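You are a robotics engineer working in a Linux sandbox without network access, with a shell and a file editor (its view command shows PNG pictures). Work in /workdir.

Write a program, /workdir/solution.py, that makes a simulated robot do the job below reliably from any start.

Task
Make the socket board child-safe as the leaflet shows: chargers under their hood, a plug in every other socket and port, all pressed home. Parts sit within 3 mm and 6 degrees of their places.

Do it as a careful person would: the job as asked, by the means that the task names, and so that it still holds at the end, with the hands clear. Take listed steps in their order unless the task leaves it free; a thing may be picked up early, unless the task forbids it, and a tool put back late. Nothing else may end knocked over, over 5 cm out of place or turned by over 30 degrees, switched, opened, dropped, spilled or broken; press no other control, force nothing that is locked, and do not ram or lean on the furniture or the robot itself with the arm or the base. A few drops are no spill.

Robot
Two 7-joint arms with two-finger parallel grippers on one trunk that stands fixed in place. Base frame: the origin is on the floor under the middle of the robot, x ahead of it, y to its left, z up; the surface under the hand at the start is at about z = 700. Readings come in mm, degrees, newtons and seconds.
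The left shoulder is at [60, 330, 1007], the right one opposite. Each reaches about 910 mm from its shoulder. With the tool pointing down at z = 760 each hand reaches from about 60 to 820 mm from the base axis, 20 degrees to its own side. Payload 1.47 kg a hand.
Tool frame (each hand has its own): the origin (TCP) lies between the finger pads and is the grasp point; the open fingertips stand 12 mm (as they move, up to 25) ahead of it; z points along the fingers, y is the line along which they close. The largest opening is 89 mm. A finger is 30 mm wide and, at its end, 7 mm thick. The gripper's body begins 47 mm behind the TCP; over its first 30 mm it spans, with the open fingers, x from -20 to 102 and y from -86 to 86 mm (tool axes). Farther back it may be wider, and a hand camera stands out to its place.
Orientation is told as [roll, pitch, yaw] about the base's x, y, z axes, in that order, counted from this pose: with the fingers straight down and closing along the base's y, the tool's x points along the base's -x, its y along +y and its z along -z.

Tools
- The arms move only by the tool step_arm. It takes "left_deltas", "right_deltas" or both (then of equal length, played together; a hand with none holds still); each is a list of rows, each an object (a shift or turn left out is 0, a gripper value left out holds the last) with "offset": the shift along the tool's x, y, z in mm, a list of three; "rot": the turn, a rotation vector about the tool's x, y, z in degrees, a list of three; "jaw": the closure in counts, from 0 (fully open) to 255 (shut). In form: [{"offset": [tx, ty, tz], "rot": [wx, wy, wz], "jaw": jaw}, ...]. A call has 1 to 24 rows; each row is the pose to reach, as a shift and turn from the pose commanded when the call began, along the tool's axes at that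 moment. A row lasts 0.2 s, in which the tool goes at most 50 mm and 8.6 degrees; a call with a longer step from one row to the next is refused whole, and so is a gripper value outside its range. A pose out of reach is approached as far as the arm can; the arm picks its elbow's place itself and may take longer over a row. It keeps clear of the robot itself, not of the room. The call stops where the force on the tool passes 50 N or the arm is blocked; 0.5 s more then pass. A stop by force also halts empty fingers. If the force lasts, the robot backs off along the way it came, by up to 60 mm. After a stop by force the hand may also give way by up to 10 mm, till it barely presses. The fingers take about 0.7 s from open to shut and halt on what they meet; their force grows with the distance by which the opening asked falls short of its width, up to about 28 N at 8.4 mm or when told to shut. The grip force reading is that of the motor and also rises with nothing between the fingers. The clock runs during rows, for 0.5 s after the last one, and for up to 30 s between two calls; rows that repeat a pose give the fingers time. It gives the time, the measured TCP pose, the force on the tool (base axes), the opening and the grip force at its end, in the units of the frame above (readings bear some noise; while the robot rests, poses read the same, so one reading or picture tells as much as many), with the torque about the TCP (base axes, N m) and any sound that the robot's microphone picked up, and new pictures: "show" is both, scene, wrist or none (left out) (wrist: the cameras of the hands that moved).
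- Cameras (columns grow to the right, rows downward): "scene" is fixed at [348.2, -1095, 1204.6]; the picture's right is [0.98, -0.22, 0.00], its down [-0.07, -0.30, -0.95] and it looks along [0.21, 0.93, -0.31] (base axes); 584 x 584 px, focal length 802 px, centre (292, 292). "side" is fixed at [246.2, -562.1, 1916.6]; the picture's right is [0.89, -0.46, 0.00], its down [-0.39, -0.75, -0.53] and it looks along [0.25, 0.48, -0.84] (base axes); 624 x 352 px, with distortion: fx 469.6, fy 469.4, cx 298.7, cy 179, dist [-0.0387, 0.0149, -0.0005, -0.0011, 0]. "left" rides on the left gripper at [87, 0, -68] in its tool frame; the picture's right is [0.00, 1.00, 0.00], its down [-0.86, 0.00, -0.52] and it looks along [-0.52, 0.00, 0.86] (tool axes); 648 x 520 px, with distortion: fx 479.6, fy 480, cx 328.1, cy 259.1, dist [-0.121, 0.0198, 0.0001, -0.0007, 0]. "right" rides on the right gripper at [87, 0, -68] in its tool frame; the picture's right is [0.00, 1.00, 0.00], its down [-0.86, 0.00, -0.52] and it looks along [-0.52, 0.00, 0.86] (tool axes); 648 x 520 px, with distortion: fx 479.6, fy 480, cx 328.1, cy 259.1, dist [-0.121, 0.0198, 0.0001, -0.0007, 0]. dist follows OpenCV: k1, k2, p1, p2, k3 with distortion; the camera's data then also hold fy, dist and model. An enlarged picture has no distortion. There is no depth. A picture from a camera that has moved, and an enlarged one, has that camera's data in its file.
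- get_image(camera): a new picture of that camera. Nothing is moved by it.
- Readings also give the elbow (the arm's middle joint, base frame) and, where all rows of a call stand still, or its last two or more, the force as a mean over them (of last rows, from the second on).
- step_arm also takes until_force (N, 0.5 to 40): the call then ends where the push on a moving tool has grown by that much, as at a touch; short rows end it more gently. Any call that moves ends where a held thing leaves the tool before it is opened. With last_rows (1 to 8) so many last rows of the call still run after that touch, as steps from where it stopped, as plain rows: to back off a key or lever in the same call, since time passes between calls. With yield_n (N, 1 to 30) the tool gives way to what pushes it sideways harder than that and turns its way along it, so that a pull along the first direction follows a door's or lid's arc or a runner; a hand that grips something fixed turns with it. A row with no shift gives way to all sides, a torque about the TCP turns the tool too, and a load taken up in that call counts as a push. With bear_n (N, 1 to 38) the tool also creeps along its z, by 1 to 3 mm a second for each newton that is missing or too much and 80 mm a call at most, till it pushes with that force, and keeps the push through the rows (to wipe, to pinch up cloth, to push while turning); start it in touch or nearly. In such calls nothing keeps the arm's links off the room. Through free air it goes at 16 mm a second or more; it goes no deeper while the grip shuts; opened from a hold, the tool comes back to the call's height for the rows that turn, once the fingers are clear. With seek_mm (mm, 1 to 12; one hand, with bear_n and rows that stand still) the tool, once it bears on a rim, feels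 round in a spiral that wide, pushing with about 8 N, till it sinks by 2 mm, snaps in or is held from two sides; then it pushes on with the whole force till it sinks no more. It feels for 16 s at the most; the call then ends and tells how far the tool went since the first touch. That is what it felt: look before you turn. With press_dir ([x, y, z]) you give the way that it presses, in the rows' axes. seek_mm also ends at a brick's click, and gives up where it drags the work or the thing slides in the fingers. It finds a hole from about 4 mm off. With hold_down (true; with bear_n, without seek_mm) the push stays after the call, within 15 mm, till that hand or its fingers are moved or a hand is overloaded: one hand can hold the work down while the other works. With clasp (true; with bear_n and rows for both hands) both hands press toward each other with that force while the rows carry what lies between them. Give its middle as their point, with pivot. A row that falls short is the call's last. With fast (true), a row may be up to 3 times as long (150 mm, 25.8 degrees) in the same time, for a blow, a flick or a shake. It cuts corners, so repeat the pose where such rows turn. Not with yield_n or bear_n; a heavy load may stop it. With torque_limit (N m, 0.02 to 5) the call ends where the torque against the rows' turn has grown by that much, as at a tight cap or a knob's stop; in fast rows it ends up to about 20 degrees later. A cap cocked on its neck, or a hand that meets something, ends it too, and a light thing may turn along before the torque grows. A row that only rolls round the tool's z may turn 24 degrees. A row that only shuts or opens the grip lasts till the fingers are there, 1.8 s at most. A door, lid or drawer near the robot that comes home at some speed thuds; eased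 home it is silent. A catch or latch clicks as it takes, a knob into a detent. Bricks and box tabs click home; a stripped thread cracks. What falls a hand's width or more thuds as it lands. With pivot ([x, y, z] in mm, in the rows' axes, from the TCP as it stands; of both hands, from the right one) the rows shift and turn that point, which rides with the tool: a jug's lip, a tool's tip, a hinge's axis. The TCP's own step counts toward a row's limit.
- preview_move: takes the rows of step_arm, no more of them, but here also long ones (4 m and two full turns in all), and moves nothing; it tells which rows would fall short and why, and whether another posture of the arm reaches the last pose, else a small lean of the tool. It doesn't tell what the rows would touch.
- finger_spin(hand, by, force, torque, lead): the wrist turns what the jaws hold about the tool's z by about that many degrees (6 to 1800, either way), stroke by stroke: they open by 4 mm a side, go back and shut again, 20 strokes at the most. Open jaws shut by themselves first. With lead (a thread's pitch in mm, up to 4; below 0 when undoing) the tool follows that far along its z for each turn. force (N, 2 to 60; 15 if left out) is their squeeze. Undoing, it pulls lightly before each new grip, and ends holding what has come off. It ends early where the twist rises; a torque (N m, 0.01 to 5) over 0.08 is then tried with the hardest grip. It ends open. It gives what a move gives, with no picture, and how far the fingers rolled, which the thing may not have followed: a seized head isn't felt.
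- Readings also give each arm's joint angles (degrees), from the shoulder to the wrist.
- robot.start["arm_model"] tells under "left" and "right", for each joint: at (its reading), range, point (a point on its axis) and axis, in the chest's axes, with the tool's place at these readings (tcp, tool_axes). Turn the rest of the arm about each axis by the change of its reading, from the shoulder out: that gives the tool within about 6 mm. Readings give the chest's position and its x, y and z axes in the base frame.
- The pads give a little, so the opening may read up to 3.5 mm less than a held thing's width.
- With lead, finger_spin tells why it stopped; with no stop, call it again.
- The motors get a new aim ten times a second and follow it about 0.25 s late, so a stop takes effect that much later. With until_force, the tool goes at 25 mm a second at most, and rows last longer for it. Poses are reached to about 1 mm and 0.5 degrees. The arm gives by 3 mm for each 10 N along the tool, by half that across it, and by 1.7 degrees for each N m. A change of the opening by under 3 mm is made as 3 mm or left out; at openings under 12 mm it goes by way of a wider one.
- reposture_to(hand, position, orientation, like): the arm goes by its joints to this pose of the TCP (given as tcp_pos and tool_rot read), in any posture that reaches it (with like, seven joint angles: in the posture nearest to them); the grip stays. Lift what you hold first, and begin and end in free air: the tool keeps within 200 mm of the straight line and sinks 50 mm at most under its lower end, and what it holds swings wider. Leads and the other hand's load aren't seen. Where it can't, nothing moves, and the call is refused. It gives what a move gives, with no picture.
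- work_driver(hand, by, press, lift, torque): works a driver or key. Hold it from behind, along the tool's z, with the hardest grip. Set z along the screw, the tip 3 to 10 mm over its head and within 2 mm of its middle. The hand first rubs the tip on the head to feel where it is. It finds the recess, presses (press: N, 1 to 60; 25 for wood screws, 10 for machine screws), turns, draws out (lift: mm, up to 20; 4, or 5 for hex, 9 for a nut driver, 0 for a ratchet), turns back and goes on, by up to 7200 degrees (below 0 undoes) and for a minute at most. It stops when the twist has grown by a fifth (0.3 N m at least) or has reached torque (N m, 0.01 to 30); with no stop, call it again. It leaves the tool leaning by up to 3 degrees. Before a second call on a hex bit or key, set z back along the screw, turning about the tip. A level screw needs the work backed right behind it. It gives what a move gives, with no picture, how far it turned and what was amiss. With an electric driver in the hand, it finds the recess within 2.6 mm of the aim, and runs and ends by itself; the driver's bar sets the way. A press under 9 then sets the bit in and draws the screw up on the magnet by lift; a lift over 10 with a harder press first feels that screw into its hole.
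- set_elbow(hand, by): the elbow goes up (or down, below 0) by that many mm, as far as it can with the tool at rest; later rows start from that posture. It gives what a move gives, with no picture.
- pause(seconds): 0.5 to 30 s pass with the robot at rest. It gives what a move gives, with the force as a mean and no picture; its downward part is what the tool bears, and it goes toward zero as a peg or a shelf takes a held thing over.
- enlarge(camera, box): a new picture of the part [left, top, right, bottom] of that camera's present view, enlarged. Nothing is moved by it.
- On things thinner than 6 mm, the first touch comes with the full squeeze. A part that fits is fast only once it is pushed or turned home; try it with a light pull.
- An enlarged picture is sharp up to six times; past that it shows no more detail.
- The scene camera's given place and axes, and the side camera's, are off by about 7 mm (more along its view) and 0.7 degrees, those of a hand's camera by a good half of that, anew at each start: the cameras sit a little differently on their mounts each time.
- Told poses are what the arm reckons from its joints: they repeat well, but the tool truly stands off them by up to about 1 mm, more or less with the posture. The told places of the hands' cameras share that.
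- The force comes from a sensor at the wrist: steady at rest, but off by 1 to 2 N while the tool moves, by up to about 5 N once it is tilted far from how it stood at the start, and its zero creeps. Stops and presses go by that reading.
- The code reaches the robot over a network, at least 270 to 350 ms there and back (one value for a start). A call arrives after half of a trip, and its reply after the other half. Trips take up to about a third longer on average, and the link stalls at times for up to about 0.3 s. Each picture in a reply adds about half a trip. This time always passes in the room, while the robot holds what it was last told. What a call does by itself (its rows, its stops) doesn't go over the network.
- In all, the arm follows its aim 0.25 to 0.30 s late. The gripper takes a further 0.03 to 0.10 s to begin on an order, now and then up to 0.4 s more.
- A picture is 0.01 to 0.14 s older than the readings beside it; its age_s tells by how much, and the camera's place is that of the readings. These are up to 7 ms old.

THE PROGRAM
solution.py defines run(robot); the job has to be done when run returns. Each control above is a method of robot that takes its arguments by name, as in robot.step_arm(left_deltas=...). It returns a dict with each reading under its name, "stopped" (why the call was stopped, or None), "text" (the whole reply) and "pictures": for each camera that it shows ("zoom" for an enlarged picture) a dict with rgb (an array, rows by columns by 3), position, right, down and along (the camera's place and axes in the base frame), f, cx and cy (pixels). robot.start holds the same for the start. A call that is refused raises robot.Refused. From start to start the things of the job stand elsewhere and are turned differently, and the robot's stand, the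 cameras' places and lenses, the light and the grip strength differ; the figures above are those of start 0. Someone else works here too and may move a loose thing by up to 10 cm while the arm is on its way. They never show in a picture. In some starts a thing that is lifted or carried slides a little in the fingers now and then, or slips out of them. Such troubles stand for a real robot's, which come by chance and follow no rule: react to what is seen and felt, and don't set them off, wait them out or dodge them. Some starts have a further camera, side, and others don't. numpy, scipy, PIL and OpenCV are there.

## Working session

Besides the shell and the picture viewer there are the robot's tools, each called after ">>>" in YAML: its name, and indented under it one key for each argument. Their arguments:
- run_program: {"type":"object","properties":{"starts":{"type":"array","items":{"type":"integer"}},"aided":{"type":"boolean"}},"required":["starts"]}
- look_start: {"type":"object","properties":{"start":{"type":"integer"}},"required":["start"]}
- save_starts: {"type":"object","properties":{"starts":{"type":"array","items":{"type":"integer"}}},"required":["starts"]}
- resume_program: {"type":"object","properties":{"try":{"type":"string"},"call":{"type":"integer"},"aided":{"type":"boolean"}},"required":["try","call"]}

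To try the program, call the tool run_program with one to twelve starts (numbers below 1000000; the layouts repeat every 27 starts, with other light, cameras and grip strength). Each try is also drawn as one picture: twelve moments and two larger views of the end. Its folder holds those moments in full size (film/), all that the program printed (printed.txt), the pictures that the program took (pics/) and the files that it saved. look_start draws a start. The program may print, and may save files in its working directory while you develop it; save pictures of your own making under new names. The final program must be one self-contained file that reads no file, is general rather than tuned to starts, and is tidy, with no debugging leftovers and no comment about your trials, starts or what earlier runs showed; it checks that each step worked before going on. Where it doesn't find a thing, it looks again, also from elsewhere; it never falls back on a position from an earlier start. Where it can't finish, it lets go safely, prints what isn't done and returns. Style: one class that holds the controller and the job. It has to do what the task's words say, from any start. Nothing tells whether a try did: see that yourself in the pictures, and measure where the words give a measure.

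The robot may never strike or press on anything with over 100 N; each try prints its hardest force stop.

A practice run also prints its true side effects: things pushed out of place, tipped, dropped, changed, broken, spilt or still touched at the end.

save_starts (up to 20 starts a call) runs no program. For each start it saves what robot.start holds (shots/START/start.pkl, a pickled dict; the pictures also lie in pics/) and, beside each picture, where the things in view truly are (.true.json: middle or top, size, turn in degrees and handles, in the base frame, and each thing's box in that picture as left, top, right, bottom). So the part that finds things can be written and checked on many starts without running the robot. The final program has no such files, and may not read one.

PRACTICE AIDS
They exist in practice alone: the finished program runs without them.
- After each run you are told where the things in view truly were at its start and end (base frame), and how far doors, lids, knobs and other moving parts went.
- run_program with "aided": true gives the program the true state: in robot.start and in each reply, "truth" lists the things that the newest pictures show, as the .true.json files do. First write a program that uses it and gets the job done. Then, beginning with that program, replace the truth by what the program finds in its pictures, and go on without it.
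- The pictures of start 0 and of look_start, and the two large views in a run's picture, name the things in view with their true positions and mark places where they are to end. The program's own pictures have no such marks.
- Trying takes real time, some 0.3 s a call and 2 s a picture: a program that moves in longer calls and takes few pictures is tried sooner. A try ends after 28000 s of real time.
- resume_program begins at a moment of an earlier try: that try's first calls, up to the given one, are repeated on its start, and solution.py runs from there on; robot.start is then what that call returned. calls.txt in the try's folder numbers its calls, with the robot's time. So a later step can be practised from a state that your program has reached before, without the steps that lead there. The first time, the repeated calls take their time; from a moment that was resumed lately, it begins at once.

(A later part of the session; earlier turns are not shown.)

```bash
cd /workdir; cat src/a_geometry.py src/b_shapes.py
```

```text
"""Makes the socket board child-safe: safety plugs, port plugs, chargers, then the hood.

Lengths are in mm, forces in N; poses are 4 x 4 matrices in the base frame unless named otherwise.
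"""
import itertools
from functools import lru_cache
from types import SimpleNamespace

import cv2
import numpy as np
from scipy.ndimage import maximum_filter1d
from scipy.optimize import least_squares
from scipy.spatial import ConvexHull
from scipy.spatial.transform import Rotation, Slerp

# ---------------------------------------------------------------- poses

UP = np.array([0.0, 0.0, 1.0])
FINGERS_DOWN = np.diag([-1.0, 1.0, -1.0])


def unit(v):
    return v / (np.linalg.norm(v, axis=-1, keepdims=True) + 1e-12)


def wrap(degrees):
    return (degrees + 180.0) % 360.0 - 180.0


def turn(rotvec):
    """Rotation matrices of rotation vectors given in degrees."""
    return Rotation.from_rotvec(np.array(rotvec, float), degrees=True).as_matrix()


def rotvec_of(rotation):
    return Rotation.from_matrix(rotation).as_rotvec(degrees=True)


def about(axis, degrees):
    """Rotation matrices about the coordinate axis with this index."""
    angle = np.radians(degrees)
    i, j = (axis + 1) % 3, (axis + 2) % 3
    out = np.zeros(np.shape(angle) + (3, 3))
    out[..., axis, axis] = 1.0
    out[..., i, i] = out[..., j, j] = np.cos(angle)
    out[..., j, i] = np.sin(angle)
    out[..., i, j] = -np.sin(angle)
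    return out


def pose(position=(0, 0, 0), rotation=np.eye(3)):
    position = np.asarray(position, float)
    out = np.zeros(np.broadcast_shapes(position.shape[:-1], rotation.shape[:-2]) + (4, 4))
    out[..., :3, :3], out[..., :3, 3], out[..., 3, 3] = rotation, position, 1.0
    return out


def inverse(frame):
    rotation = np.swapaxes(frame[..., :3, :3], -1, -2)
    return pose(-np.einsum("...ij,...j->...i", rotation, frame[..., :3, 3]), rotation)


def apply(frame, points):
    """Points (n, 3) carried by one pose, or by each of many."""
    return np.asarray(points, float) @ np.swapaxes(frame[..., :3, :3], -1, -2) + frame[..., None, :3, 3]


def shifted(frame, offset):
    out = frame.copy()
    out[..., :3, 3] += offset
    return out


def apart(a, b):
    """Distance and angle between two poses."""
    return np.linalg.norm(a[:3, 3] - b[:3, 3]), np.linalg.norm(rotvec_of(a[:3, :3].T @ b[:3, :3]))


def angle_between(a, b):
    return np.degrees(np.arccos(np.clip(np.sum(unit(a) * unit(b), -1), -1.0, 1.0)))


def swing(start, end):
    """Rotation vector of the shortest turn from one direction to another."""
    axis = np.cross(start, end)
    if np.linalg.norm(axis) < 1e-9:
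        axis = np.cross(start, [1.0, 0.0, 0.0])
    return unit(axis) * angle_between(start, end)


def lattice(*axes):
    return np.stack(np.meshgrid(*axes, indexing="ij"), -1).reshape(-1, len(axes)).astype(float)


# ---------------------------------------------------------------- the arm

UPPER_ARM = np.array([52.5, 0.0, 293.0])
FOREARM = np.array([-77.5, 0.0, 342.5])
WRIST_TO_TCP = np.array([-76.0, 0.0, 246.8])
FLANGE = np.diag([-1.0, -1.0, 1.0])
EASY_STRETCH, FULL_STRETCH, AWKWARD = 615.0, 646.5, 7.0


def arm_of(start, hand):
    """Shoulder, joint signs and joint ranges of one arm."""
    model = start["arm_model"][hand]
    side = np.sign(model["axis"][0][2])
    return SimpleNamespace(shoulder=np.add(start["chest position"], model["point"][0]),
                           signs=np.array([side, 1, side, 1, side, 1, side]), ranges=np.array(model["range"]))


def stretch(arm, tools):
    """Least distance from shoulder to wrist that these tool poses need."""
    axis = tools[..., :3, 2]
    flange = tools[..., :3, 3] - WRIST_TO_TCP[2] * axis - arm.shoulder
    along = np.sum(flange * axis, -1)
    across = np.sqrt(np.maximum(np.sum(flange * flange, -1) - along ** 2, 0.0))
    return np.hypot(across + WRIST_TO_TCP[0], along)


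def posture(arm, tool):
    """The easiest elbow-up joint angles for a tool pose and their cost, or None if there are none."""
    q7 = np.arange(-168.0, 169.0, 3.0)
    hand = tool[:3, :3] @ FLANGE @ about(2, -q7)
    wrist = tool[:3, 3] - hand @ WRIST_TO_TCP - arm.shoulder
    span = np.linalg.norm(wrist, axis=1)
    upper, fore = np.linalg.norm(UPPER_ARM), np.linalg.norm(FOREARM)
    bend = np.arccos(np.clip((span ** 2 - upper ** 2 - fore ** 2) / (2 * upper * fore), -1, 1))
    q4 = np.degrees(bend) + angle_between(UPPER_ARM, FOREARM)
    in_forearm = about(1, -q4) @ UPPER_ARM + FOREARM
    in_hand = np.einsum("nji,nj->ni", hand, wrist)
    ratio = in_forearm[:, 2] / np.hypot(in_hand[:, 0], in_hand[:, 2])
    best = None
    for wrist_side, shoulder_side in itertools.product((1, -1), repeat=2):
        q6 = wrap(np.degrees(wrist_side * np.arccos(np.clip(ratio, -1, 1))
                             - np.arctan2(in_hand[:, 0], in_hand[:, 2])))
        bent = np.einsum("nij,nj->ni", about(1, q6), in_hand)
        q5 = wrap(np.degrees(np.arctan2(0.0, in_forearm[:, 0]) - np.arctan2(bent[:, 1], bent[:, 0])))
        top = hand @ about(1, -q6) @ about(2, -q5) @ about(1, -q4)
        q1 = np.degrees(np.arctan2(shoulder_side * top[:, 1, 2], shoulder_side * top[:, 0, 2]))
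        q2 = shoulder_side * np.degrees(np.arccos(np.clip(top[:, 2, 2], -1, 1)))
        q3 = np.degrees(np.arctan2(shoulder_side * top[:, 2, 1], -shoulder_side * top[:, 2, 0]))
        joints = np.stack([q1, q2, q3, q4, q5, q6, q7], 1) * arm.signs
        free = ((joints > arm.ranges[:, 0] + 5) & (joints < arm.ranges[:, 1] - 5)).all(1)
        normal = top[:, :, 1]
        lean = angle_between(normal, np.cross(UP, wrist))
        cost = ((lean / 30) ** 2 + (q5 / 70) ** 2 + (q3 / 120) ** 2 + (np.maximum(abs(q7) - 145, 0) / 15) ** 2
                + np.maximum(span - EASY_STRETCH, 0) / 10 + np.maximum(q6 - 120, 0) / 15 + AWKWARD * (q6 < 12))
        cost[~free | (span > FULL_STRETCH) | (abs(ratio) > 1) | (lean > 50) | (abs(q5) > 105) | (q6 < -25)] = np.inf
        i = np.argmin(cost)
        if np.isfinite(cost[i]) and (best is None or cost[i] < best.cost):
            best = SimpleNamespace(joints=joints[i], cost=cost[i], lean=lean[i])
    return best


def elbow_lean(arm, joints):
    """How far the plane of the arm leans from the upright at these joint angles."""
    q1, q2, q3, q4 = (joints * arm.signs)[:4]
    top = about(2, q1) @ about(1, q2) @ about(2, q3)
    return angle_between(top[:, 1], np.cross(UP, top @ (UPPER_ARM + about(1, q4) @ FOREARM)))


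def lean_and_spin(rotation):
    """A tool's orientation as a lean from straight down, after a spin about the vertical."""
    lean = swing(-UP, rotation[:, 2])
    upright = turn(-lean) @ rotation @ FINGERS_DOWN
    return lean, np.degrees(np.arctan2(upright[1, 0], upright[0, 0]))


def tool_rotation(lean, spin):
    return turn(lean) @ about(2, spin) @ FINGERS_DOWN


# ---------------------------------------------------------------- the gripper

FULL_GAP = 88.8
FINGER_HALF, FINGER_THICK, PAD_LENGTH = 15.3, 7.0, 38.0
CAMERA_MOUNT = pose([87.0, 0.0, -68.0], about(1, -31.14) @ about(2, 90.0))


def tip_reach(gap):
    """How far the fingertips stand ahead of the TCP."""
    return np.sqrt(55.0 ** 2 - (gap / 2 - 8.5) ** 2) - 29.6


def finger_boxes(gap):
    """Opposite corners of the pads, their backs and the knuckles, in the tool frame."""
    tip, inner = tip_reach(gap), gap / 2
    one = np.array([[[-FINGER_HALF, inner, tip - 40], [FINGER_HALF, inner + FINGER_THICK, tip]],
                    [[-8.5, inner + FINGER_THICK, tip - 40], [8.5, inner + 14, tip - 8.5]],
                    [[-14.0, inner + 1, tip - 62], [14.0, inner + 21, tip - 40]]])
    return np.concatenate([one, one * [1, -1, 1]])


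def box_corners(low, high):
    return lattice(*zip(low, high))


def box_edges(low, high, step):
    """Points along the edges of a box."""
    ticks = [np.linspace(a, b, int(np.ceil(abs(b - a) / step)) + 1) for a, b in zip(low, high)]
    points = lattice(*ticks)
    return points[(np.isclose(points, low) | np.isclose(points, high)).sum(1) >= 2]


@lru_cache(maxsize=None)
def finger_points(gap):
    """Outline of the front ends of both fingers."""
    boxes = finger_boxes(gap)[[0, 1, 3, 4]]
    return np.vstack([box_edges(*box, 7.7 if i % 2 else 5.2) for i, box in enumerate(boxes)])


@lru_cache(maxsize=None)
def body_points(gap):
    """Outline of the knuckles, the gripper's body, its camera and the wrist."""
    tip, inner = tip_reach(gap), gap / 2
    knuckles = [box_edges(*box, 15.0) for box in finger_boxes(gap)[[2, 5]]]
    links = lattice([-7, 7], [-0.39 * gap - 52, 0.39 * gap + 52], [tip - 66, tip - 82])
    housing = [box_edges([-25, -51, -60], [25, 51, -46], 17.0), box_edges([-37, -48, -153], [37, 48, -125], 30.0),
               box_edges([-57, -18, -119], [-30, 18, -82], 13.0)]
    camera = apply(CAMERA_MOUNT, box_edges([-20, -15, -27], [20, 15, 0], 14.0))
    rings = [apply(pose([0, 0, z], about(2, np.arange(0, 360, 45))), [[40, 0, 0]])[:, 0] for z in (-180, -230, -285)]
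    return np.vstack(knuckles + [links, [[0, inner + 33, tip - 55], [0, -inner - 33, tip - 55]]]
                     + housing + [camera] + rings)


# ---------------------------------------------------------------- the things of the job

def block(size, centre, corner=0.0, edge=0.0):
    """A convex piece: a box with rounded upright corners and rounded rims."""
    half = np.array(size) / 2
    points = []
    for quarter, arc, rim, side in lattice(range(4), np.linspace(0, 90, 5), (0, 45, 90), (-1, 1)):
        heading, rim = np.radians(quarter * 90 + arc), np.radians(rim)
        middle = np.radians(quarter * 90 + 45)
        flat = np.sign([np.cos(middle), np.sin(middle)]) * (half[:2] - corner)
        flat += (corner - edge + edge * np.cos(rim)) * np.array([np.cos(heading), np.sin(heading)])
        points.append([*flat, side * (half[2] - edge + edge * np.sin(rim))])
    return SimpleNamespace(frame=pose(centre), half=half, round=corner, edge=edge, pin=False,
                           points=np.unique(np.round(points, 4), axis=0) + centre)


def blade(size, x, y, yaw=0.0, taper=(0.35, 0.8, 2.0)):
    """A convex piece: a flat pin with a tapered tip that hangs under the seating plane."""
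    half = np.array(size) / 2
    frame = pose([x, y, -half[2]], about(2, yaw))
    shank = box_corners(-half + [0, 0, taper[2]], half)
    tip = box_corners(-half + [taper[0], taper[1], 0], half * [1, 1, -1] - [taper[0], taper[1], 0])
    return SimpleNamespace(frame=frame, half=half, pin=True, points=apply(frame, np.vstack([shank, tip])))


def rectangle(x, y, z, width, height, corner, step=4.0):
    """Points and outward normals along the straight sides of a level, rounded rectangle."""
    half, points, normals = (width / 2, height / 2), [], []
    for axis, sign in itertools.product((0, 1), (-1, 1)):
        run = half[1 - axis] - corner
        for along in np.linspace(-run, run, max(3, int(2 * run / step) + 1)):
            point, normal = np.array([x, y, z], float), np.zeros(3)
            point[axis] += sign * half[axis]
            point[1 - axis] += along
            normal[axis] = sign
            points.append(point)
            normals.append(normal)
    return np.array(points), np.array(normals)


def resting_ways(pieces, middle):
    """The ways a part can lie on a level surface: its rotation, its height and how far it may rock."""
    points = np.vstack([piece.points for piece in pieces])
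    ways = []
    for plane in np.unique(np.round(ConvexHull(points).equations, 3), axis=0):
        rotation = turn(swing(unit(plane[:3]), -UP))
        placed = (points - middle) @ rotation.T
        depth = -placed[:, 2].min()
        feet = cv2.convexHull(placed[placed[:, 2] < 0.25 - depth, :2].astype(np.float32))
        margin = cv2.pointPolygonTest(feet, (0.0, 0.0), True) if len(feet) > 2 else -1.0
        if margin > 1.0:
            ways.append(SimpleNamespace(rotation=rotation, height=depth - (rotation @ middle)[2],
                                        rock=np.degrees(np.arctan2(margin, depth)), depth=depth))
    kept = []
    for way in sorted(ways, key=lambda way: (round(way.depth, 1), -way.rock)):
        if all(angle_between(way.rotation[2], other.rotation[2]) > 12 for other in kept):
            kept.append(way)
    return kept


def part(name, pieces, seats, grips, entry, press, mark=None, outlet=None):
    """A kind of part. Its frame lies where it meets the board, with z up when it is seated.

    grips lists (piece, closing axis, whether it can be pressed home so); entry is the height at which it
    begins to engage, press the force that seats it. A keyed plug has a mark; a charger has an outlet and bare pins.
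    """
    volumes = [np.prod(piece.half) for piece in pieces]
    middle = np.average([piece.frame[:3, 3] for piece in pieces], axis=0, weights=volumes)
    points = np.vstack([piece.points for piece in pieces])
    return SimpleNamespace(name=name, pieces=pieces, seats=[pose(seat) for seat in seats], grips=grips, entry=entry,
                           press=press, mark=mark, outlet=outlet, middle=middle, points=points,
                           shadow=ConvexHull(points).area / 4.4,
                           coloured=[piece for piece in pieces if not (outlet and piece.pin)],
                           radius=np.linalg.norm(points - middle, axis=1).max(), top=points[:, 2].max(),
                           twins=[pose()] if mark is not None else [pose(), pose(rotation=about(2, 180))],
                           ways=resting_ways(pieces, middle))


def bare_body(kind):
    """A kind as it shows when its pins are hidden in the board."""
    return SimpleNamespace(**{**vars(kind), "coloured": [piece for piece in kind.pieces if not piece.pin]})


def middle_of(kind, frame):
    return apply(frame, kind.middle[None])[..., 0, :]


def placed(kind, rotation, middle):
    """The pose of a part that has this rotation and its middle here."""
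    return pose(middle - rotation @ kind.middle, rotation)


def turn_between(kind, a, b):
    """The angle between two poses of a part, whichever of its like ends is taken."""
    return min(apart(a @ twin, b)[1] for twin in kind.twins)


STRIP_Y, STRIP_SIZE, BOARD_HEIGHT, PAD_HEIGHT, CHANNEL_DEPTH = 44.0, (399.0, 56.0), 41.5, 8.0, 29.5
HOOD_WALL = 3.0

THREE_PIN = part(
    "three-pin plug",
    [block((24, 12, 14), (0, 0, 10), 2.0, 2.0), block((36, 36, 3), (0, 0, 1.5), 6.0, 1.0),
     blade((1.5, 6.3, 17), 0, 6.1), blade((1.5, 6.3, 17), -6.8, -6.15, -30), blade((1.5, 6.3, 17), 6.8, -6.15, 30)],
    seats=[(-160 + 56 * i, STRIP_Y, 0) for i in range(6)],
    grips=[(0, 1, True), (0, 0, True), (1, 0, False), (1, 1, False)], entry=17.0, press=35.0,
    mark=np.array([[-4.0, 9.0, 3.1], [4.0, 9.0, 3.1], [0.0, 16.0, 3.1]]))
TWO_PIN = part(
    "two-pin plug",
    [block((20, 12, 14), (0, 0, 10), 2.0, 2.0), block((30, 22, 3), (0, 0, 1.5), 6.0, 1.0),
     blade((1.5, 6.3, 16), -6.3, 0), blade((1.5, 6.3, 16), 6.3, 0)],
    seats=[(-40 + 42 * i, -STRIP_Y, 0) for i in range(3)],
    grips=[(0, 1, True), (0, 0, True), (1, 0, False), (1, 1, False)], entry=16.0, press=35.0)
PORT_PLUG = part(
    "port plug",
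    [block((13, 18, 15), (0, 0, 7.5), 2.0, 2.0), blade((4.5, 12, 9), 0, 0, taper=(0.5, 0.5, 1.0))],
    seats=[(88 + 30 * i, -STRIP_Y, 0) for i in range(4)],
    grips=[(0, 1, True), (0, 0, True), (0, 2, False)], entry=9.0, press=28.0)
CHARGER = part(
    "charger",
    [block((28, 34, 40), (0, 0, 20), 4.0, 4.0), blade((1.5, 6.3, 16), -6.3, 0), blade((1.5, 6.3, 16), 6.3, 0)],
    seats=[(-170 + 39 * i, -STRIP_Y, PAD_HEIGHT) for i in range(3)],
    grips=[(0, 1, True), (0, 0, True)], entry=16.0, press=35.0, outlet=rectangle(0, 0, 40, 12.1, 5.2, 1.0, 1.4))
HOOD = part(
    "hood",
    [block((44, 14, 16), (0, 0, 64.6), 3.0, 3.0), block((131, 51, 56.6), (0, 0, 28.3), 0.5, 0.5)],
    seats=[(-132, -STRIP_Y, 0)],
    grips=[(0, 1, True), (0, 0, True), (1, 1, True), (1, 2, False)], entry=PAD_HEIGHT, press=35.0)
LEAFLET_ORDER = (THREE_PIN, TWO_PIN, PORT_PLUG, CHARGER, HOOD)

# The two strips, the chargers' pad, the switch, the base, the mains plug and the two runs of its cord.
BOARD_PIECES = [block((*STRIP_SIZE, 30), (0, STRIP_Y, -15)), block((*STRIP_SIZE, 30), (0, -STRIP_Y, -15)),
                block((123, 43, PAD_HEIGHT), (-132, -STRIP_Y, PAD_HEIGHT / 2)), block((24, 26, 8), (172, STRIP_Y, 4)),
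                block((432, 202, 12), (1, 11, -CHANNEL_DEPTH - 6)), block((50, 34, 30), (-122, 92, -15)),
                block((320, 36, 8), (55, 90, -25)), block((14, 150, 14), (208, 31, -20))]


def board_lines():
    """The printed outlines round the sockets (dark or light lines) and the strips' rims (shade 0)."""
    printed = [(THREE_PIN, 39.7, 39.7, 8, -1), (TWO_PIN, 32.3, 26.7, 6, -1), (PORT_PLUG, 15.2, 22.8, 4, -1),
               (CHARGER, 32.2, 35.8, 7, 1)]
    runs = [(*rectangle(*seat[:3, 3], width, height, corner), shade)
            for kind, width, height, corner, shade in printed for seat in kind.seats]
    runs += [(*rectangle(0, y, 0, *STRIP_SIZE, 4, 7.0), 0) for y in (STRIP_Y, -STRIP_Y)]
    return SimpleNamespace(points=np.vstack([run[0] for run in runs]), normals=np.vstack([run[1] for run in runs]),
                           shade=np.concatenate([np.full(len(run[0]), run[2]) for run in runs]))


BOARD_LINES = board_lines()
LEAFLET_WIDTH, LEAFLET_SLOPE = 425.0, np.array([150.0, 0.0, 265.0])
TABLE_LEVEL, MAT_HEIGHT, RACK_HEIGHT, RAIL_WIDTH = 700.0, 15.0, 20.0, 12.0
CELL, MAP_CORNER, MAP_SIZE = 2.0, np.array([50.0, -900.0]), np.array([1300.0, 1800.0])
```

```bash
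cd /workdir; cat src/c_vision.py
```

```text
# ---------------------------------------------------------------- pictures

def told_frame(picture):
    """The camera's pose as the robot reckons it; its axes are right, down and along."""
    axes = np.column_stack([picture["right"], picture["down"], picture["along"]])
    return pose(picture["position"], Rotation.from_matrix(axes).as_matrix())


def view_of(picture, hand, told_mount, gap):
    """A picture freed of distortion, with the pose and the opening of the hand that took it."""
    rgb = picture["rgb"]
    inside = np.ones(rgb.shape[:2], np.uint8)
    lens = np.array([[picture["f"], 0, picture["cx"]], [0, picture.get("fy", picture["f"]), picture["cy"]], [0, 0, 1]])
    ideal = lens.copy()
    ideal[1, 1] = picture["f"]
    if "dist" in picture:
        ideal[:2, 2] += 20
        size = (rgb.shape[1] + 40, rgb.shape[0] + 40)
        maps = cv2.initUndistortRectifyMap(lens, np.array(picture["dist"]), None, ideal, size, cv2.CV_32FC1)
        rgb = cv2.remap(rgb, *maps, cv2.INTER_CUBIC, borderMode=cv2.BORDER_REPLICATE)
        inside = cv2.remap(inside, *maps, cv2.INTER_NEAREST)
    return SimpleNamespace(rgb=rgb.astype(np.float32), inside=inside, f=picture["f"], centre=ideal[:2, 2],
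                           hand=hand, gap=gap, told_tool=told_frame(picture) @ inverse(told_mount))


def develop(view, mount, bias, white):
    """Gives a view its true camera pose, its colour measures and the mask of what the fingers leave clear."""
    view.tool = shifted(view.told_tool, bias)
    view.camera = view.tool @ mount
    smooth = np.log(cv2.GaussianBlur(view.rgb, (0, 0), 1.0) / np.float32(white) + 4)
    view.red, view.blue = smooth[..., 0] - smooth[..., 1], smooth[..., 2] - smooth[..., 1]
    view.light, view.pale = smooth.mean(2) - np.percentile(smooth[::4, ::4], 70), smooth.min(2)
    view.grey = np.log(cv2.GaussianBlur(view.rgb.mean(2), (0, 0), 0.6) + 4)
    view.clear = view.inside.copy()
    for low, high in finger_boxes(view.gap):
        margin = np.sign(high - low) * 0.9
        paint(view.clear, view, apply(view.tool, box_corners(low - margin, high + margin)), 0)
    return view


def project(view, points):
    """Pixels of points in the base frame."""
    local = (points - view.camera[:3, 3]) @ view.camera[:3, :3]
    return view.f * local[..., :2] / np.maximum(local[..., 2:], 1.0) + view.centre


def grain(view, points):
    """The width of a pixel at these points."""
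    return np.maximum((points - view.camera[:3, 3]) @ view.camera[:3, 2], 1.0) / view.f


def rays(view, pixels):
    """Directions in the base frame through these pixels, scaled to unit depth."""
    flat = (pixels - view.centre) / view.f
    return np.concatenate([flat, np.ones_like(flat[..., :1])], -1) @ view.camera[:3, :3].T


def on_level(view, pixels, z):
    """Where the rays through these pixels meet a level plane."""
    direction = rays(view, pixels)
    return view.camera[:3, 3] + direction * (z - view.camera[2, 3]) / np.minimum(direction[..., 2:], -0.05)


def sample(image, pixels, outside=0.0):
    """An image's values at pixels given as a list or as a table."""
    table = np.float32(pixels if pixels.ndim == 3 else pixels[None])
    if not table.size:
        return np.zeros(pixels.shape[:-1], image.dtype)
    values = cv2.remap(image, table, None, cv2.INTER_LINEAR, borderValue=outside)
    return values if pixels.ndim == 3 else values[0]


def fill_hull(canvas, pixels, value):
    hull = cv2.convexHull(np.int32(np.round(np.clip(pixels, -2e4, 2e4) * 8)))
    cv2.fillConvexPoly(canvas, hull, value, shift=3)


def paint(canvas, view, points, value):
    """Fills the outline of a convex thing."""
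    fill_hull(canvas, project(view, points), value)


def paint_pieces(canvas, view, pieces, frame, value):
    for piece in pieces:
        paint(canvas, view, apply(frame, piece.points), value)


# ---------------------------------------------------------------- fitting shapes to edges

def match_edges(view, image, frame, points, normals, shade, reach, contrast, clear, backups=()):
    """Finds the edge or line near each model point, across the given direction in the picture.

    shade is 0 where the image falls outward, else the sign of a thin line; a step either way in the backup images
    counts as a weak fall. Each find is a plane through the camera.
    """
    if not len(points):
        return SimpleNamespace(view=view, points=points, planes=points, tried=0, shade=shade, sigma=np.zeros(0))
    placed = apply(frame, points)
    pixels, width = project(view, placed), grain(view, placed)
    stride = max(1.0, 0.3 / np.median(width)) if shade.any() else 1.0
    count = int(max(2.0, reach / np.median(width) / stride)) + 3
    steps = np.arange(-count, count + 1)
    across = pixels[:, None] + (stride * steps)[:, None] * normals[:, None]
    along = stride * (normals[:, ::-1] * [1, -1])[:, None]

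    def filtered(image):
        profile = np.mean([sample(image, across + shift * along) for shift in (-1.5, 0, 1.5)], axis=0)
        line = profile[:, 2:-2] - (profile[:, :-4] + profile[:, 4:]) / 2
        fall = (profile[:, :-4] + profile[:, 1:-3] - profile[:, 3:-1] - profile[:, 4:]) / 2
        return np.where(shade[:, None] == 0, fall, shade[:, None] * line - 0.25 * abs(profile[:, :-4] - profile[:, 4:]))

    response = filtered(image)
    if backups:
        step = np.linalg.norm([filtered(backup) for backup in backups], axis=0)
        response = np.maximum(response, 1.6 * contrast * np.tanh(step / 0.16))
    usable = cv2.erode(sample(clear, across), np.ones((1, 5)))[:, 2:-2] > 0
    peaks = usable & (response >= maximum_filter1d(response, 3, axis=1))
    strength = np.tanh(response / 1.2) if backups else response
    best = 1 + np.argmax((strength * peaks * np.exp(-0.7 * (steps[2:-2] / count) ** 2))[:, 1:-1], axis=1)
    before, top, after = (response[np.arange(len(best)), best + i] for i in (-1, 0, 1))
    offset = stride * (steps[2:-2][best] + np.clip(0.5 * (after - before) / np.maximum(2 * top - before - after, 1e-6),
                                                   -0.5, 0.5))
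    tried = usable[:, count - 2]
    found = tried & peaks[np.arange(len(best)), best] & (top > contrast)
    edge = (pixels + offset[:, None] * normals)[found]
    planes = unit(np.cross(rays(view, edge), rays(view, edge + along[found, 0])))
    return SimpleNamespace(view=view, points=points[found], planes=planes @ view.camera[:3, :3], tried=tried.sum(),
                           shade=shade[found], sigma=0.08 + 0.3 * width[found])


def misfit(match, frame, camera):
    """How far each model point lies from the plane of its edge."""
    return np.sum(apply(inverse(camera) @ frame, match.points) * match.planes, axis=1)


def agreement(matches, frame):
    """The share of the sought edge points that lie where this pose puts them, and their number."""
    close = sum((abs(misfit(match, frame, match.view.camera)) < 2.5 * match.sigma).sum() for match in matches)
    return close / max(sum(match.tried for match in matches), 1), close


def nudge(vector):
    return pose(vector[:3], turn(vector[3:]))


def settle(frame, matches, reach, expected, basis, spread):
    """The pose that best fits the edges; spread is how far it may stray from the expected one in basis' axes."""
    points = np.vstack([match.points for match in matches])
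    planes = np.vstack([match.planes @ match.view.camera[:3, :3].T for match in matches]) @ basis[:3, :3]
    sigma = np.concatenate([match.sigma for match in matches])
    to_basis = inverse(basis)
    for tolerance in (reach, reach / 2, reach / 4):
        error = np.concatenate([misfit(match, frame, match.view.camera) for match in matches])
        slopes = np.hstack([planes, np.radians(np.cross(apply(to_basis @ frame, points), planes))])
        tolerance = np.maximum(tolerance, 1.5 * sigma)
        weight = 0.25 / (tolerance * (1 + (error / tolerance) ** 2)) ** 2
        stray = to_basis @ frame @ inverse(expected) @ basis
        stray = np.concatenate([stray[:3, 3], rotvec_of(stray[:3, :3])])
        stiffness = 1 / np.square(spread)
        step = np.linalg.solve(slopes.T @ (weight[:, None] * slopes) + np.diag(stiffness),
                               -slopes.T @ (weight * error) - stiffness * stray)
        frame = basis @ nudge(step) @ to_basis @ frame
    return pose(frame[:3, 3], Rotation.from_matrix(frame[:3, :3]).as_matrix())


def picture_normals(view, frame, points, normals):
    """Outward directions in the picture of level model edges."""
    ahead = project(view, apply(frame, points + np.cross(UP, normals))) - project(view, apply(frame, points))
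    return unit(ahead[:, ::-1] * [-1, 1])


# ---------------------------------------------------------------- the board

def from_above(view, image, level, cell=CELL):
    """An image laid onto a level plane, on the grid of the map."""
    ticks = np.stack(np.meshgrid(*(np.arange(0, span, cell) for span in MAP_SIZE)), -1) + MAP_CORNER
    return sample(image, project(view, np.dstack([ticks, np.full(ticks.shape[:2], level)])))


def best_match(view, level, images, patterns, yaws):
    """The level pose at which patterns, each a list of (outline, value), best match images of the view."""
    cell, half, best = 4.0, 60, (-np.inf,)
    images = [from_above(view, np.float32(image * view.clear), level, cell) for image in images]
    for yaw in yaws:
        score = 0.0
        for image, pattern in zip(images, patterns):
            template = np.zeros((2 * half + 1, 2 * half + 1), np.float32)
            for outline, value in pattern:
                fill_hull(template, (outline @ about(2, yaw).T)[:, :2] / cell + half, value)
            score = score + cv2.matchTemplate(image, template, cv2.TM_CCORR)
        _, top, _, place = cv2.minMaxLoc(score)
        best = max(best, (top, yaw, place))
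    return pose([*((np.array(best[2]) + half) * cell + MAP_CORNER), level], about(2, best[1])), best[0] * cell ** 2


def guess_board(view, level):
    """The board's rough pose, from its white strips on a dark base and its blue pad."""
    first, second, pad, _, base = (piece.points for piece in BOARD_PIECES[:5])
    pale = np.clip(view.pale - np.percentile(view.pale[view.clear > 0], 93) + 0.6, -0.5, 0.5)
    blue = np.clip(view.blue - view.red - 0.3, -0.3, 0.5)
    patterns = [[(base, -0.85), (first, 1), (second, 1), (pad, -0.3)], [(pad, 1)]]
    return best_match(view, level, [pale, blue], patterns, range(0, 360, 3))[0]


def match_board(view, frame, reach, clear):
    """Matches the rims of the strips and, once near, the printed outlines."""
    lines = BOARD_LINES
    eye = apply(inverse(frame), view.camera[None, :3, 3])
    turned_away = np.sum((eye - lines.points) * lines.normals, axis=1) < 0
    chosen = np.where(lines.shade == 0, turned_away, reach < 5)
    points, shade = lines.points[chosen], lines.shade[chosen]
    normals = picture_normals(view, frame, points, lines.normals[chosen])
    match = match_edges(view, view.grey, frame, points, normals, shade, reach, np.where(shade == 0, 0.25, 0.02), clear)
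    match.sigma[match.shade == 0] += 0.2
    return match


def match_plugs(plugs, frame, reach):
    """Matches the outlines of seated plugs, each given as (kind, seat, view of its colour), as rough board edges."""
    matches = []
    for kind, seat, patch in plugs:
        match = match_outline(bare_body(kind), frame @ seat, patch, reach)
        match.points, match.sigma = apply(seat, match.points), match.sigma + 0.4
        matches.append(match)
    return matches


def fit_board(view, start, spread, clear, plugs, reaches):
    """The board's pose in one view, with the share and the number of the edges that agree, and the printed ones."""
    frame = start
    for reach in reaches:
        matches = [match_board(view, frame, reach, clear)] + match_plugs(plugs, frame, max(reach, 1.2))
        frame = settle(frame, matches, reach, start, start, spread)
    share, count = agreement(matches, frame)
    return SimpleNamespace(frame=frame, share=share, count=count, lines=matches[0],
                           tried=sum(match.tried for match in matches))


def calibrate(matches, board, mount):
    """The camera's true mount and the board's pose from views of several sides, and how well the worst view agrees."""
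    def errors(change):
        frame, camera = board @ nudge(change[:6]), mount @ nudge(change[6:])
        return [misfit(match, frame, match.view.tool @ camera) / (match.sigma + 0.2) for match in matches]

    change = least_squares(lambda change: np.concatenate(errors(change) + [change[6:] / [3, 3, 3, 0.3, 0.3, 0.3]]),
                           np.zeros(12), loss="soft_l1").x
    return mount @ nudge(change[6:]), board @ nudge(change[:6]), min(np.mean(abs(view) < 4) for view in errors(change))


def white_of(view, board):
    """The colour that the camera gives to the white strips."""
    pixels = project(view, apply(board, lattice(np.arange(-60, 150, 3), [-67, -21, 20, 68], [0])))
    colours = sample(view.rgb, pixels)[sample(view.clear, pixels) > 0]
    white = np.median(colours, axis=0)
    return white / white.mean()


# ---------------------------------------------------------------- loose parts

def likeness(view, kind):
    """How surely each pixel has the colour of this kind: over 1 is sure, under -1 surely not."""
    red, blue, light = view.red, view.blue, view.light
    if kind.name == THREE_PIN.name:
        return (red + np.minimum(blue, 0) - 0.19) / 0.12
    if kind.name == TWO_PIN.name:
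        return (-red - 1.3 * abs(blue + 0.12) - 0.12) / 0.18
    if kind.name == PORT_PLUG.name:
        return (-blue - 2 * np.maximum(red - 0.26, 0) + 0.15 * np.clip(light, -1, 0) - 0.62) / 0.14
    if kind.name == CHARGER.name:
        tint = np.minimum(blue - red + 0.2, blue + 0.6 * red + 0.15)
        return np.minimum(tint / 0.13, (-light - 0.3 - 1.5 * np.maximum(blue - red - 0.35, 0)) / 0.2)
    return (blue - red - 0.22) / 0.35


def blobs(view, kind, clear, level):
    """Rough middles of what may be parts of this kind, each with how well it is seen."""
    mask = cv2.morphologyEx(np.uint8(likeness(view, kind) > 0) & clear, cv2.MORPH_OPEN, np.ones((3, 3)))
    count, labels, stats, centres = cv2.connectedComponentsWithStats(mask)
    found = []
    for label in range(1, count):
        width = grain(view, on_level(view, centres[label], level))
        share = stats[label, cv2.CC_STAT_AREA] * width ** 2 / kind.shadow
        if not 0.3 < share < 3.5:
            continue
        blob = np.uint8(labels == label)
        whole = not (cv2.dilate(blob, np.ones((5, 5))) > clear).any()
        pixels = np.float32(np.argwhere(blob)[:, ::-1])
        stop = (cv2.TERM_CRITERIA_MAX_ITER, 20, 0)
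        for centre in cv2.kmeans(pixels, max(1, int(share + 0.3)), None, stop, 2, cv2.KMEANS_PP_CENTERS)[2]:
            place = on_level(view, centre, level)
            found.append((whole - angle_between(view.camera[:3, 3] - place, UP) / 90, place))
    return found


def patch_of(view, kind, clear, middle, width, glare=False):
    """A view cut down to the surroundings of one part, with pixels of this width.

    With glare, any edge may stand for the outline where a glossy face does not show the part's colour.
    """
    half = int((1.25 * kind.radius + 14) / width)
    scale = grain(view, middle) / width
    shift = half - scale * project(view, middle)

    def cut(image):
        if scale < 0.7:
            image = cv2.GaussianBlur(image, (0, 0), 0.4 / scale)
        return cv2.warpAffine(image, np.column_stack([np.eye(2) * scale, shift]), (2 * half + 1, 2 * half + 1))

    limit = 3.0 if kind.name == HOOD.name else 1.0
    like = cut(np.float32(np.clip(likeness(view, kind), -limit, limit)))
    clear, light = np.uint8(cut(np.float32(clear)) > 0.9), cut(view.light)
    return SimpleNamespace(f=view.f * scale, centre=view.centre * scale + shift, camera=view.camera, tool=view.tool,
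                           edges=-light / 0.3 if kind.name == CHARGER.name else like, light=light, clear=clear,
                           evidence=np.clip(like, -1, 1) * clear, width=width, blur=max(scale, 1.0),
                           backups=(light, cut(view.blue - view.red)) if glare else ())


def tinted(view, kind, clear):
    """A whole view as a patch that shows the edges of one kind's colour."""
    return SimpleNamespace(**{**vars(view), "edges": np.float32(np.clip(likeness(view, kind), -1, 1)), "clear": clear,
                              "blur": 1.5, "backups": ()})


def silhouette(kind, frame, patch, pieces=None):
    canvas = np.zeros(patch.clear.shape, np.uint8)
    paint_pieces(canvas, patch, kind.coloured if pieces is None else pieces, frame, 1)
    return canvas


def match_outline(kind, frame, patch, reach, pins=()):
    """Matches the outline of a part, or only that of its bare pins, against the edges of its colour."""
    points, normals = [], []
    for piece in pins or kind.coloured:
        pixels = project(patch, apply(frame, piece.points))
        ring = cv2.convexHull(np.float32(pixels), returnPoints=False)[:, 0]
        ring = np.append(ring, ring[0])
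        sides = np.diff(pixels[ring], axis=0)
        run = np.append(0, np.cumsum(np.linalg.norm(sides, axis=1)))
        stops = np.arange(0, run[-1], 4.0)
        points.append(np.column_stack([np.interp(stops, run, values) for values in piece.points[ring].T]))
        normals.append(unit(sides[np.searchsorted(run, stops, "right") - 1, ::-1] * [1, -1]))
    points, normals = np.vstack(points), np.vstack(normals)
    beyond = project(patch, apply(frame, points))[:, None] + normals[:, None] * np.array([[2.5], [5.0]])
    outer = ~sample(silhouette(kind, frame, patch, [*kind.coloured, *pins]), beyond).any(1)
    return match_edges(patch, patch.edges, frame, points[outer], normals[outer], np.zeros(outer.sum()), reach,
                       0.55 / patch.blur ** 0.5, patch.clear, patch.backups)


def match_outlet(kind, frame, patches, reach):
    """Matches the light line round a charger's outlet in the patches that look onto it."""
    matches = []
    for patch in patches if kind.outlet else ():
        points, normals = kind.outlet
        if angle_between(patch.camera[:3, 3] - apply(frame, points)[0], frame[:3, 2]) < 72:
            across = picture_normals(patch, frame, points, normals)
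            matches.append(match_edges(patch, patch.light, frame, points, across, np.ones(len(points)), reach, 0.05,
                                       patch.clear))
            matches[-1].sigma += 0.08
    return matches


def fit_part(kind, frame, patches, spread, basis=None, reaches=(4, 2.5, 1.5, 0.8, 0.4)):
    """The part's pose that best fits its outlines, and the share of them that agrees."""
    expected = frame
    basis = pose(middle_of(kind, frame)) if basis is None else basis
    for reach in reaches:
        matches = [match_outline(kind, frame, patch, reach) for patch in patches]
        matches += match_outlet(kind, frame, patches, min(reach, 2))
        frame = settle(frame, matches, reach, expected, basis, spread)
    return frame, agreement(matches, frame)[0]


def colour_round(kind, frame, patch):
    """The evidence of the part's colour within its outline and in a band outside it."""
    inside = silhouette(kind, frame, patch)
    size = 2 * int(max(3 / patch.width, 4)) + 1
    band = cv2.dilate(inside, np.ones((size, size))) > cv2.dilate(inside, np.ones((3, 3)))
    return patch.evidence[(inside & patch.clear) > 0], patch.evidence[band & (patch.clear > 0)]


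def contrast_of(kind, frame, patches):
    """How well the part's colour fills its outline and stops there, from -1 to 1."""
    pairs = (colour_round(kind, frame, patch) for patch in patches)
    values = [(inside.mean() - band.mean()) / 2 for inside, band in pairs if inside.size and band.size]
    return np.mean(values) if values else 0.0


def spill_of(kind, frame, patch):
    """The share of the band round a plug's outline that has its colour."""
    band = colour_round(kind, frame, patch)[1]
    return 0.0 if kind.outlet else np.sum(band > 0) / (band.size + 500)


def merit(kind, frame, patch):
    """How well a pose explains the part's colour, its shading and its mark, as an area."""
    eye = apply(inverse(frame), patch.camera[None, :3, 3])
    faces = np.zeros(patch.clear.shape, np.uint8)
    layers = sorted(kind.coloured, key=lambda piece: piece.frame[2, 3] * np.sign(eye[0, 2]))
    for number, piece in enumerate(layers):
        corners = box_corners(-piece.half, piece.half)
        for axis, side in enumerate(apply(inverse(piece.frame), eye)[0]):
            if abs(side) > piece.half[axis]:
                face = corners[corners[:, axis] * side > 0]
                paint(faces, patch, apply(frame @ piece.frame, face), 2 + 3 * number + axis)
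        if kind.mark is not None and piece is kind.pieces[1] and eye[0, 2] > 0:
            paint(faces, patch, apply(frame, kind.mark), 1)
    whole = silhouette(kind, frame, patch) > 0
    body = silhouette(kind, frame, patch, [piece for piece in kind.coloured if not piece.pin]) > 0
    hidden_pin = -0.3 if frame[2, 2] > 0.7 else -1.0
    gain = np.where(body, patch.evidence, np.maximum(patch.evidence, hidden_pin))[whole].sum()
    gain -= 3 * patch.evidence[faces == 1].sum()
    lit = whole & (patch.evidence > 0.5) & (faces > 1)
    if lit.sum() > 20:
        labels, light = faces[lit], patch.light[lit] - patch.light[lit].mean()
        explained = np.sum(np.bincount(labels, light) ** 2 / np.maximum(np.bincount(labels), 1))
        gain += 0.15 * lit.sum() * explained / (np.sum(light ** 2) + 1e-3 * lit.sum())
    details = match_outlet(kind, frame, [patch], 0.5)
    if kind.outlet and frame[2, 2] < 0.7:
        details.append(match_outline(kind, frame, patch, 0.8, kind.pieces[1:]))
        details[-1].sigma += 0.2
    return gain * patch.width ** 2 + sum(400 * (agreement([match], frame)[0] - 0.4) for match in details
                                         if match.tried > 12)


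def meeting_point(origins, directions, guess):
    """The point nearest to some rays; along a single ray, the one nearest to the guess."""
    across = np.eye(3) - directions[:, :, None] * directions[:, None, :]
    return np.linalg.solve(across.sum(0) + 1e-3 * np.eye(3), np.einsum("nij,nj->i", across, origins) + 1e-3 * guess)


def candidates(kind, patches, guess):
    """Resting poses at all yaws, each shifted to where it covers most of the colour; the best come first."""
    origins = np.array([patch.camera[:3, 3] for patch in patches])
    margin = int(13 / patches[0].width)
    found = []
    for way, yaw in itertools.product(kind.ways, range(0, 360, 15)):
        frame = placed(kind, about(2, yaw) @ way.rotation, guess)
        gain, directions = 0.0, []
        for patch in patches:
            template = np.float32(silhouette(kind, frame, patch)[margin:-margin, margin:-margin])
            _, top, _, place = cv2.minMaxLoc(cv2.matchTemplate(patch.evidence, template, cv2.TM_CCORR))
            gain += top
            directions.append(unit(rays(patch, project(patch, guess) + place - margin)))
        found.append((gain, placed(kind, frame[:3, :3], meeting_point(origins, np.array(directions), guess))))
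    return [frame for _, frame in sorted(found, key=lambda entry: -entry[0])]


def reconcile(kind, frame, patches):
    """Shifts the patches' cameras, within the arm's error, so that all see the part's middle at one point."""
    middles = np.array([middle_of(kind, fit_part(kind, frame, [patch], [2, 2, 2, 4, 4, 4])[0]) for patch in patches])
    origins = np.array([patch.camera[:3, 3] for patch in patches])
    directions = unit(middles - origins)
    common = meeting_point(origins, directions, middle_of(kind, frame))
    for patch, miss, direction in zip(patches, common - origins, directions):
        patch.camera = shifted(patch.camera, np.clip(miss - (miss @ direction) * direction, -1.5, 1.5))


def locate(kind, views, clears, expected, floor):
    """The pose of a loose part over this floor, near the expected one, with the share of its outline that agrees."""
    def sunk(frame):
        return max(floor - 3 - apply(frame, kind.points)[:, 2].min(), 0)

    def best_of(frames):
        fits = [fit_part(kind, frame, fine, [8, 8, 8, 6, 6, 15]) for frame in frames]
        return max(fits, key=lambda fit: sum(merit(kind, fit[0], patch) - 40 * sunk(fit[0]) for patch in fine))

    guess = middle_of(kind, expected)
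    coarse = [patch_of(view, kind, clear, guess, kind.radius / 24) for view, clear in zip(views, clears)]
    starts = []
    for frame in sorted(candidates(kind, coarse, guess), key=lambda frame: sunk(frame) > 4):
        if len(starts) < 10 and all(turn_between(kind, frame, other) > 24 for other in starts):
            starts.append(frame)
    middle = middle_of(kind, starts[0])
    fine = [patch_of(view, kind, clear, middle, kind.radius / 110, glare=kind is CHARGER)
            for view, clear in zip(views, clears)]
    best = best_of(starts + [expected])[0]
    reconcile(kind, best, fine)
    hub = max(kind.pieces, key=lambda piece: np.linalg.norm(piece.half)).frame
    turns = [about(0, flip) @ about(2, yaw) for flip in (0, 180) for yaw in (0, 90, 180, 270)]
    if kind in (PORT_PLUG, CHARGER):
        turns = [about(axis, angle) @ about(2, yaw) for yaw in (0, 90)
                 for axis, angle in ((0, 0), (0, 90), (0, 180), (0, 270), (1, 90), (1, 270))]
    frame, share = best_of([best @ hub @ pose(rotation=rotation) @ inverse(hub) for rotation in turns])
    return frame, min(share, contrast_of(kind, frame, fine) + 0.2)


def follow(kind, frames, view, clear, spread, basis=None):
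    """The pose of a part near a known one or near some less likely ones, with the share of its edges that agrees."""
    patch = patch_of(view, kind, clear, middle_of(kind, frames[0]), kind.radius / 170, glare=True)
    best, top = (frames[0], 0.0), -np.inf
    for start in frames:
        for reaches in ((1.5, 1.2, 0.9, 0.6, 0.4, 0.3), (4, 2.5, 1.5, 1.2, 0.9, 0.6, 0.4, 0.3)):
            frame, share = fit_part(kind, start, [patch], spread, basis, reaches)
            share = min(share, contrast_of(kind, frame, [patch]) + 0.4)
            if kind.outlet:
                outlet = [match for match in match_outlet(kind, frame, [patch], 0.5) if match.tried > 12]
                share = (share + max(agreement(outlet, frame)[0], 0.35)) / 2
            score = share - 2.5 * spill_of(kind, frame, patch) - 0.007 * apart(frame, frames[0])[1]
            if score > top + 0.02:
                best, top = (frame, share), score
        if best[1] > 0.8:
            break
    return best
```

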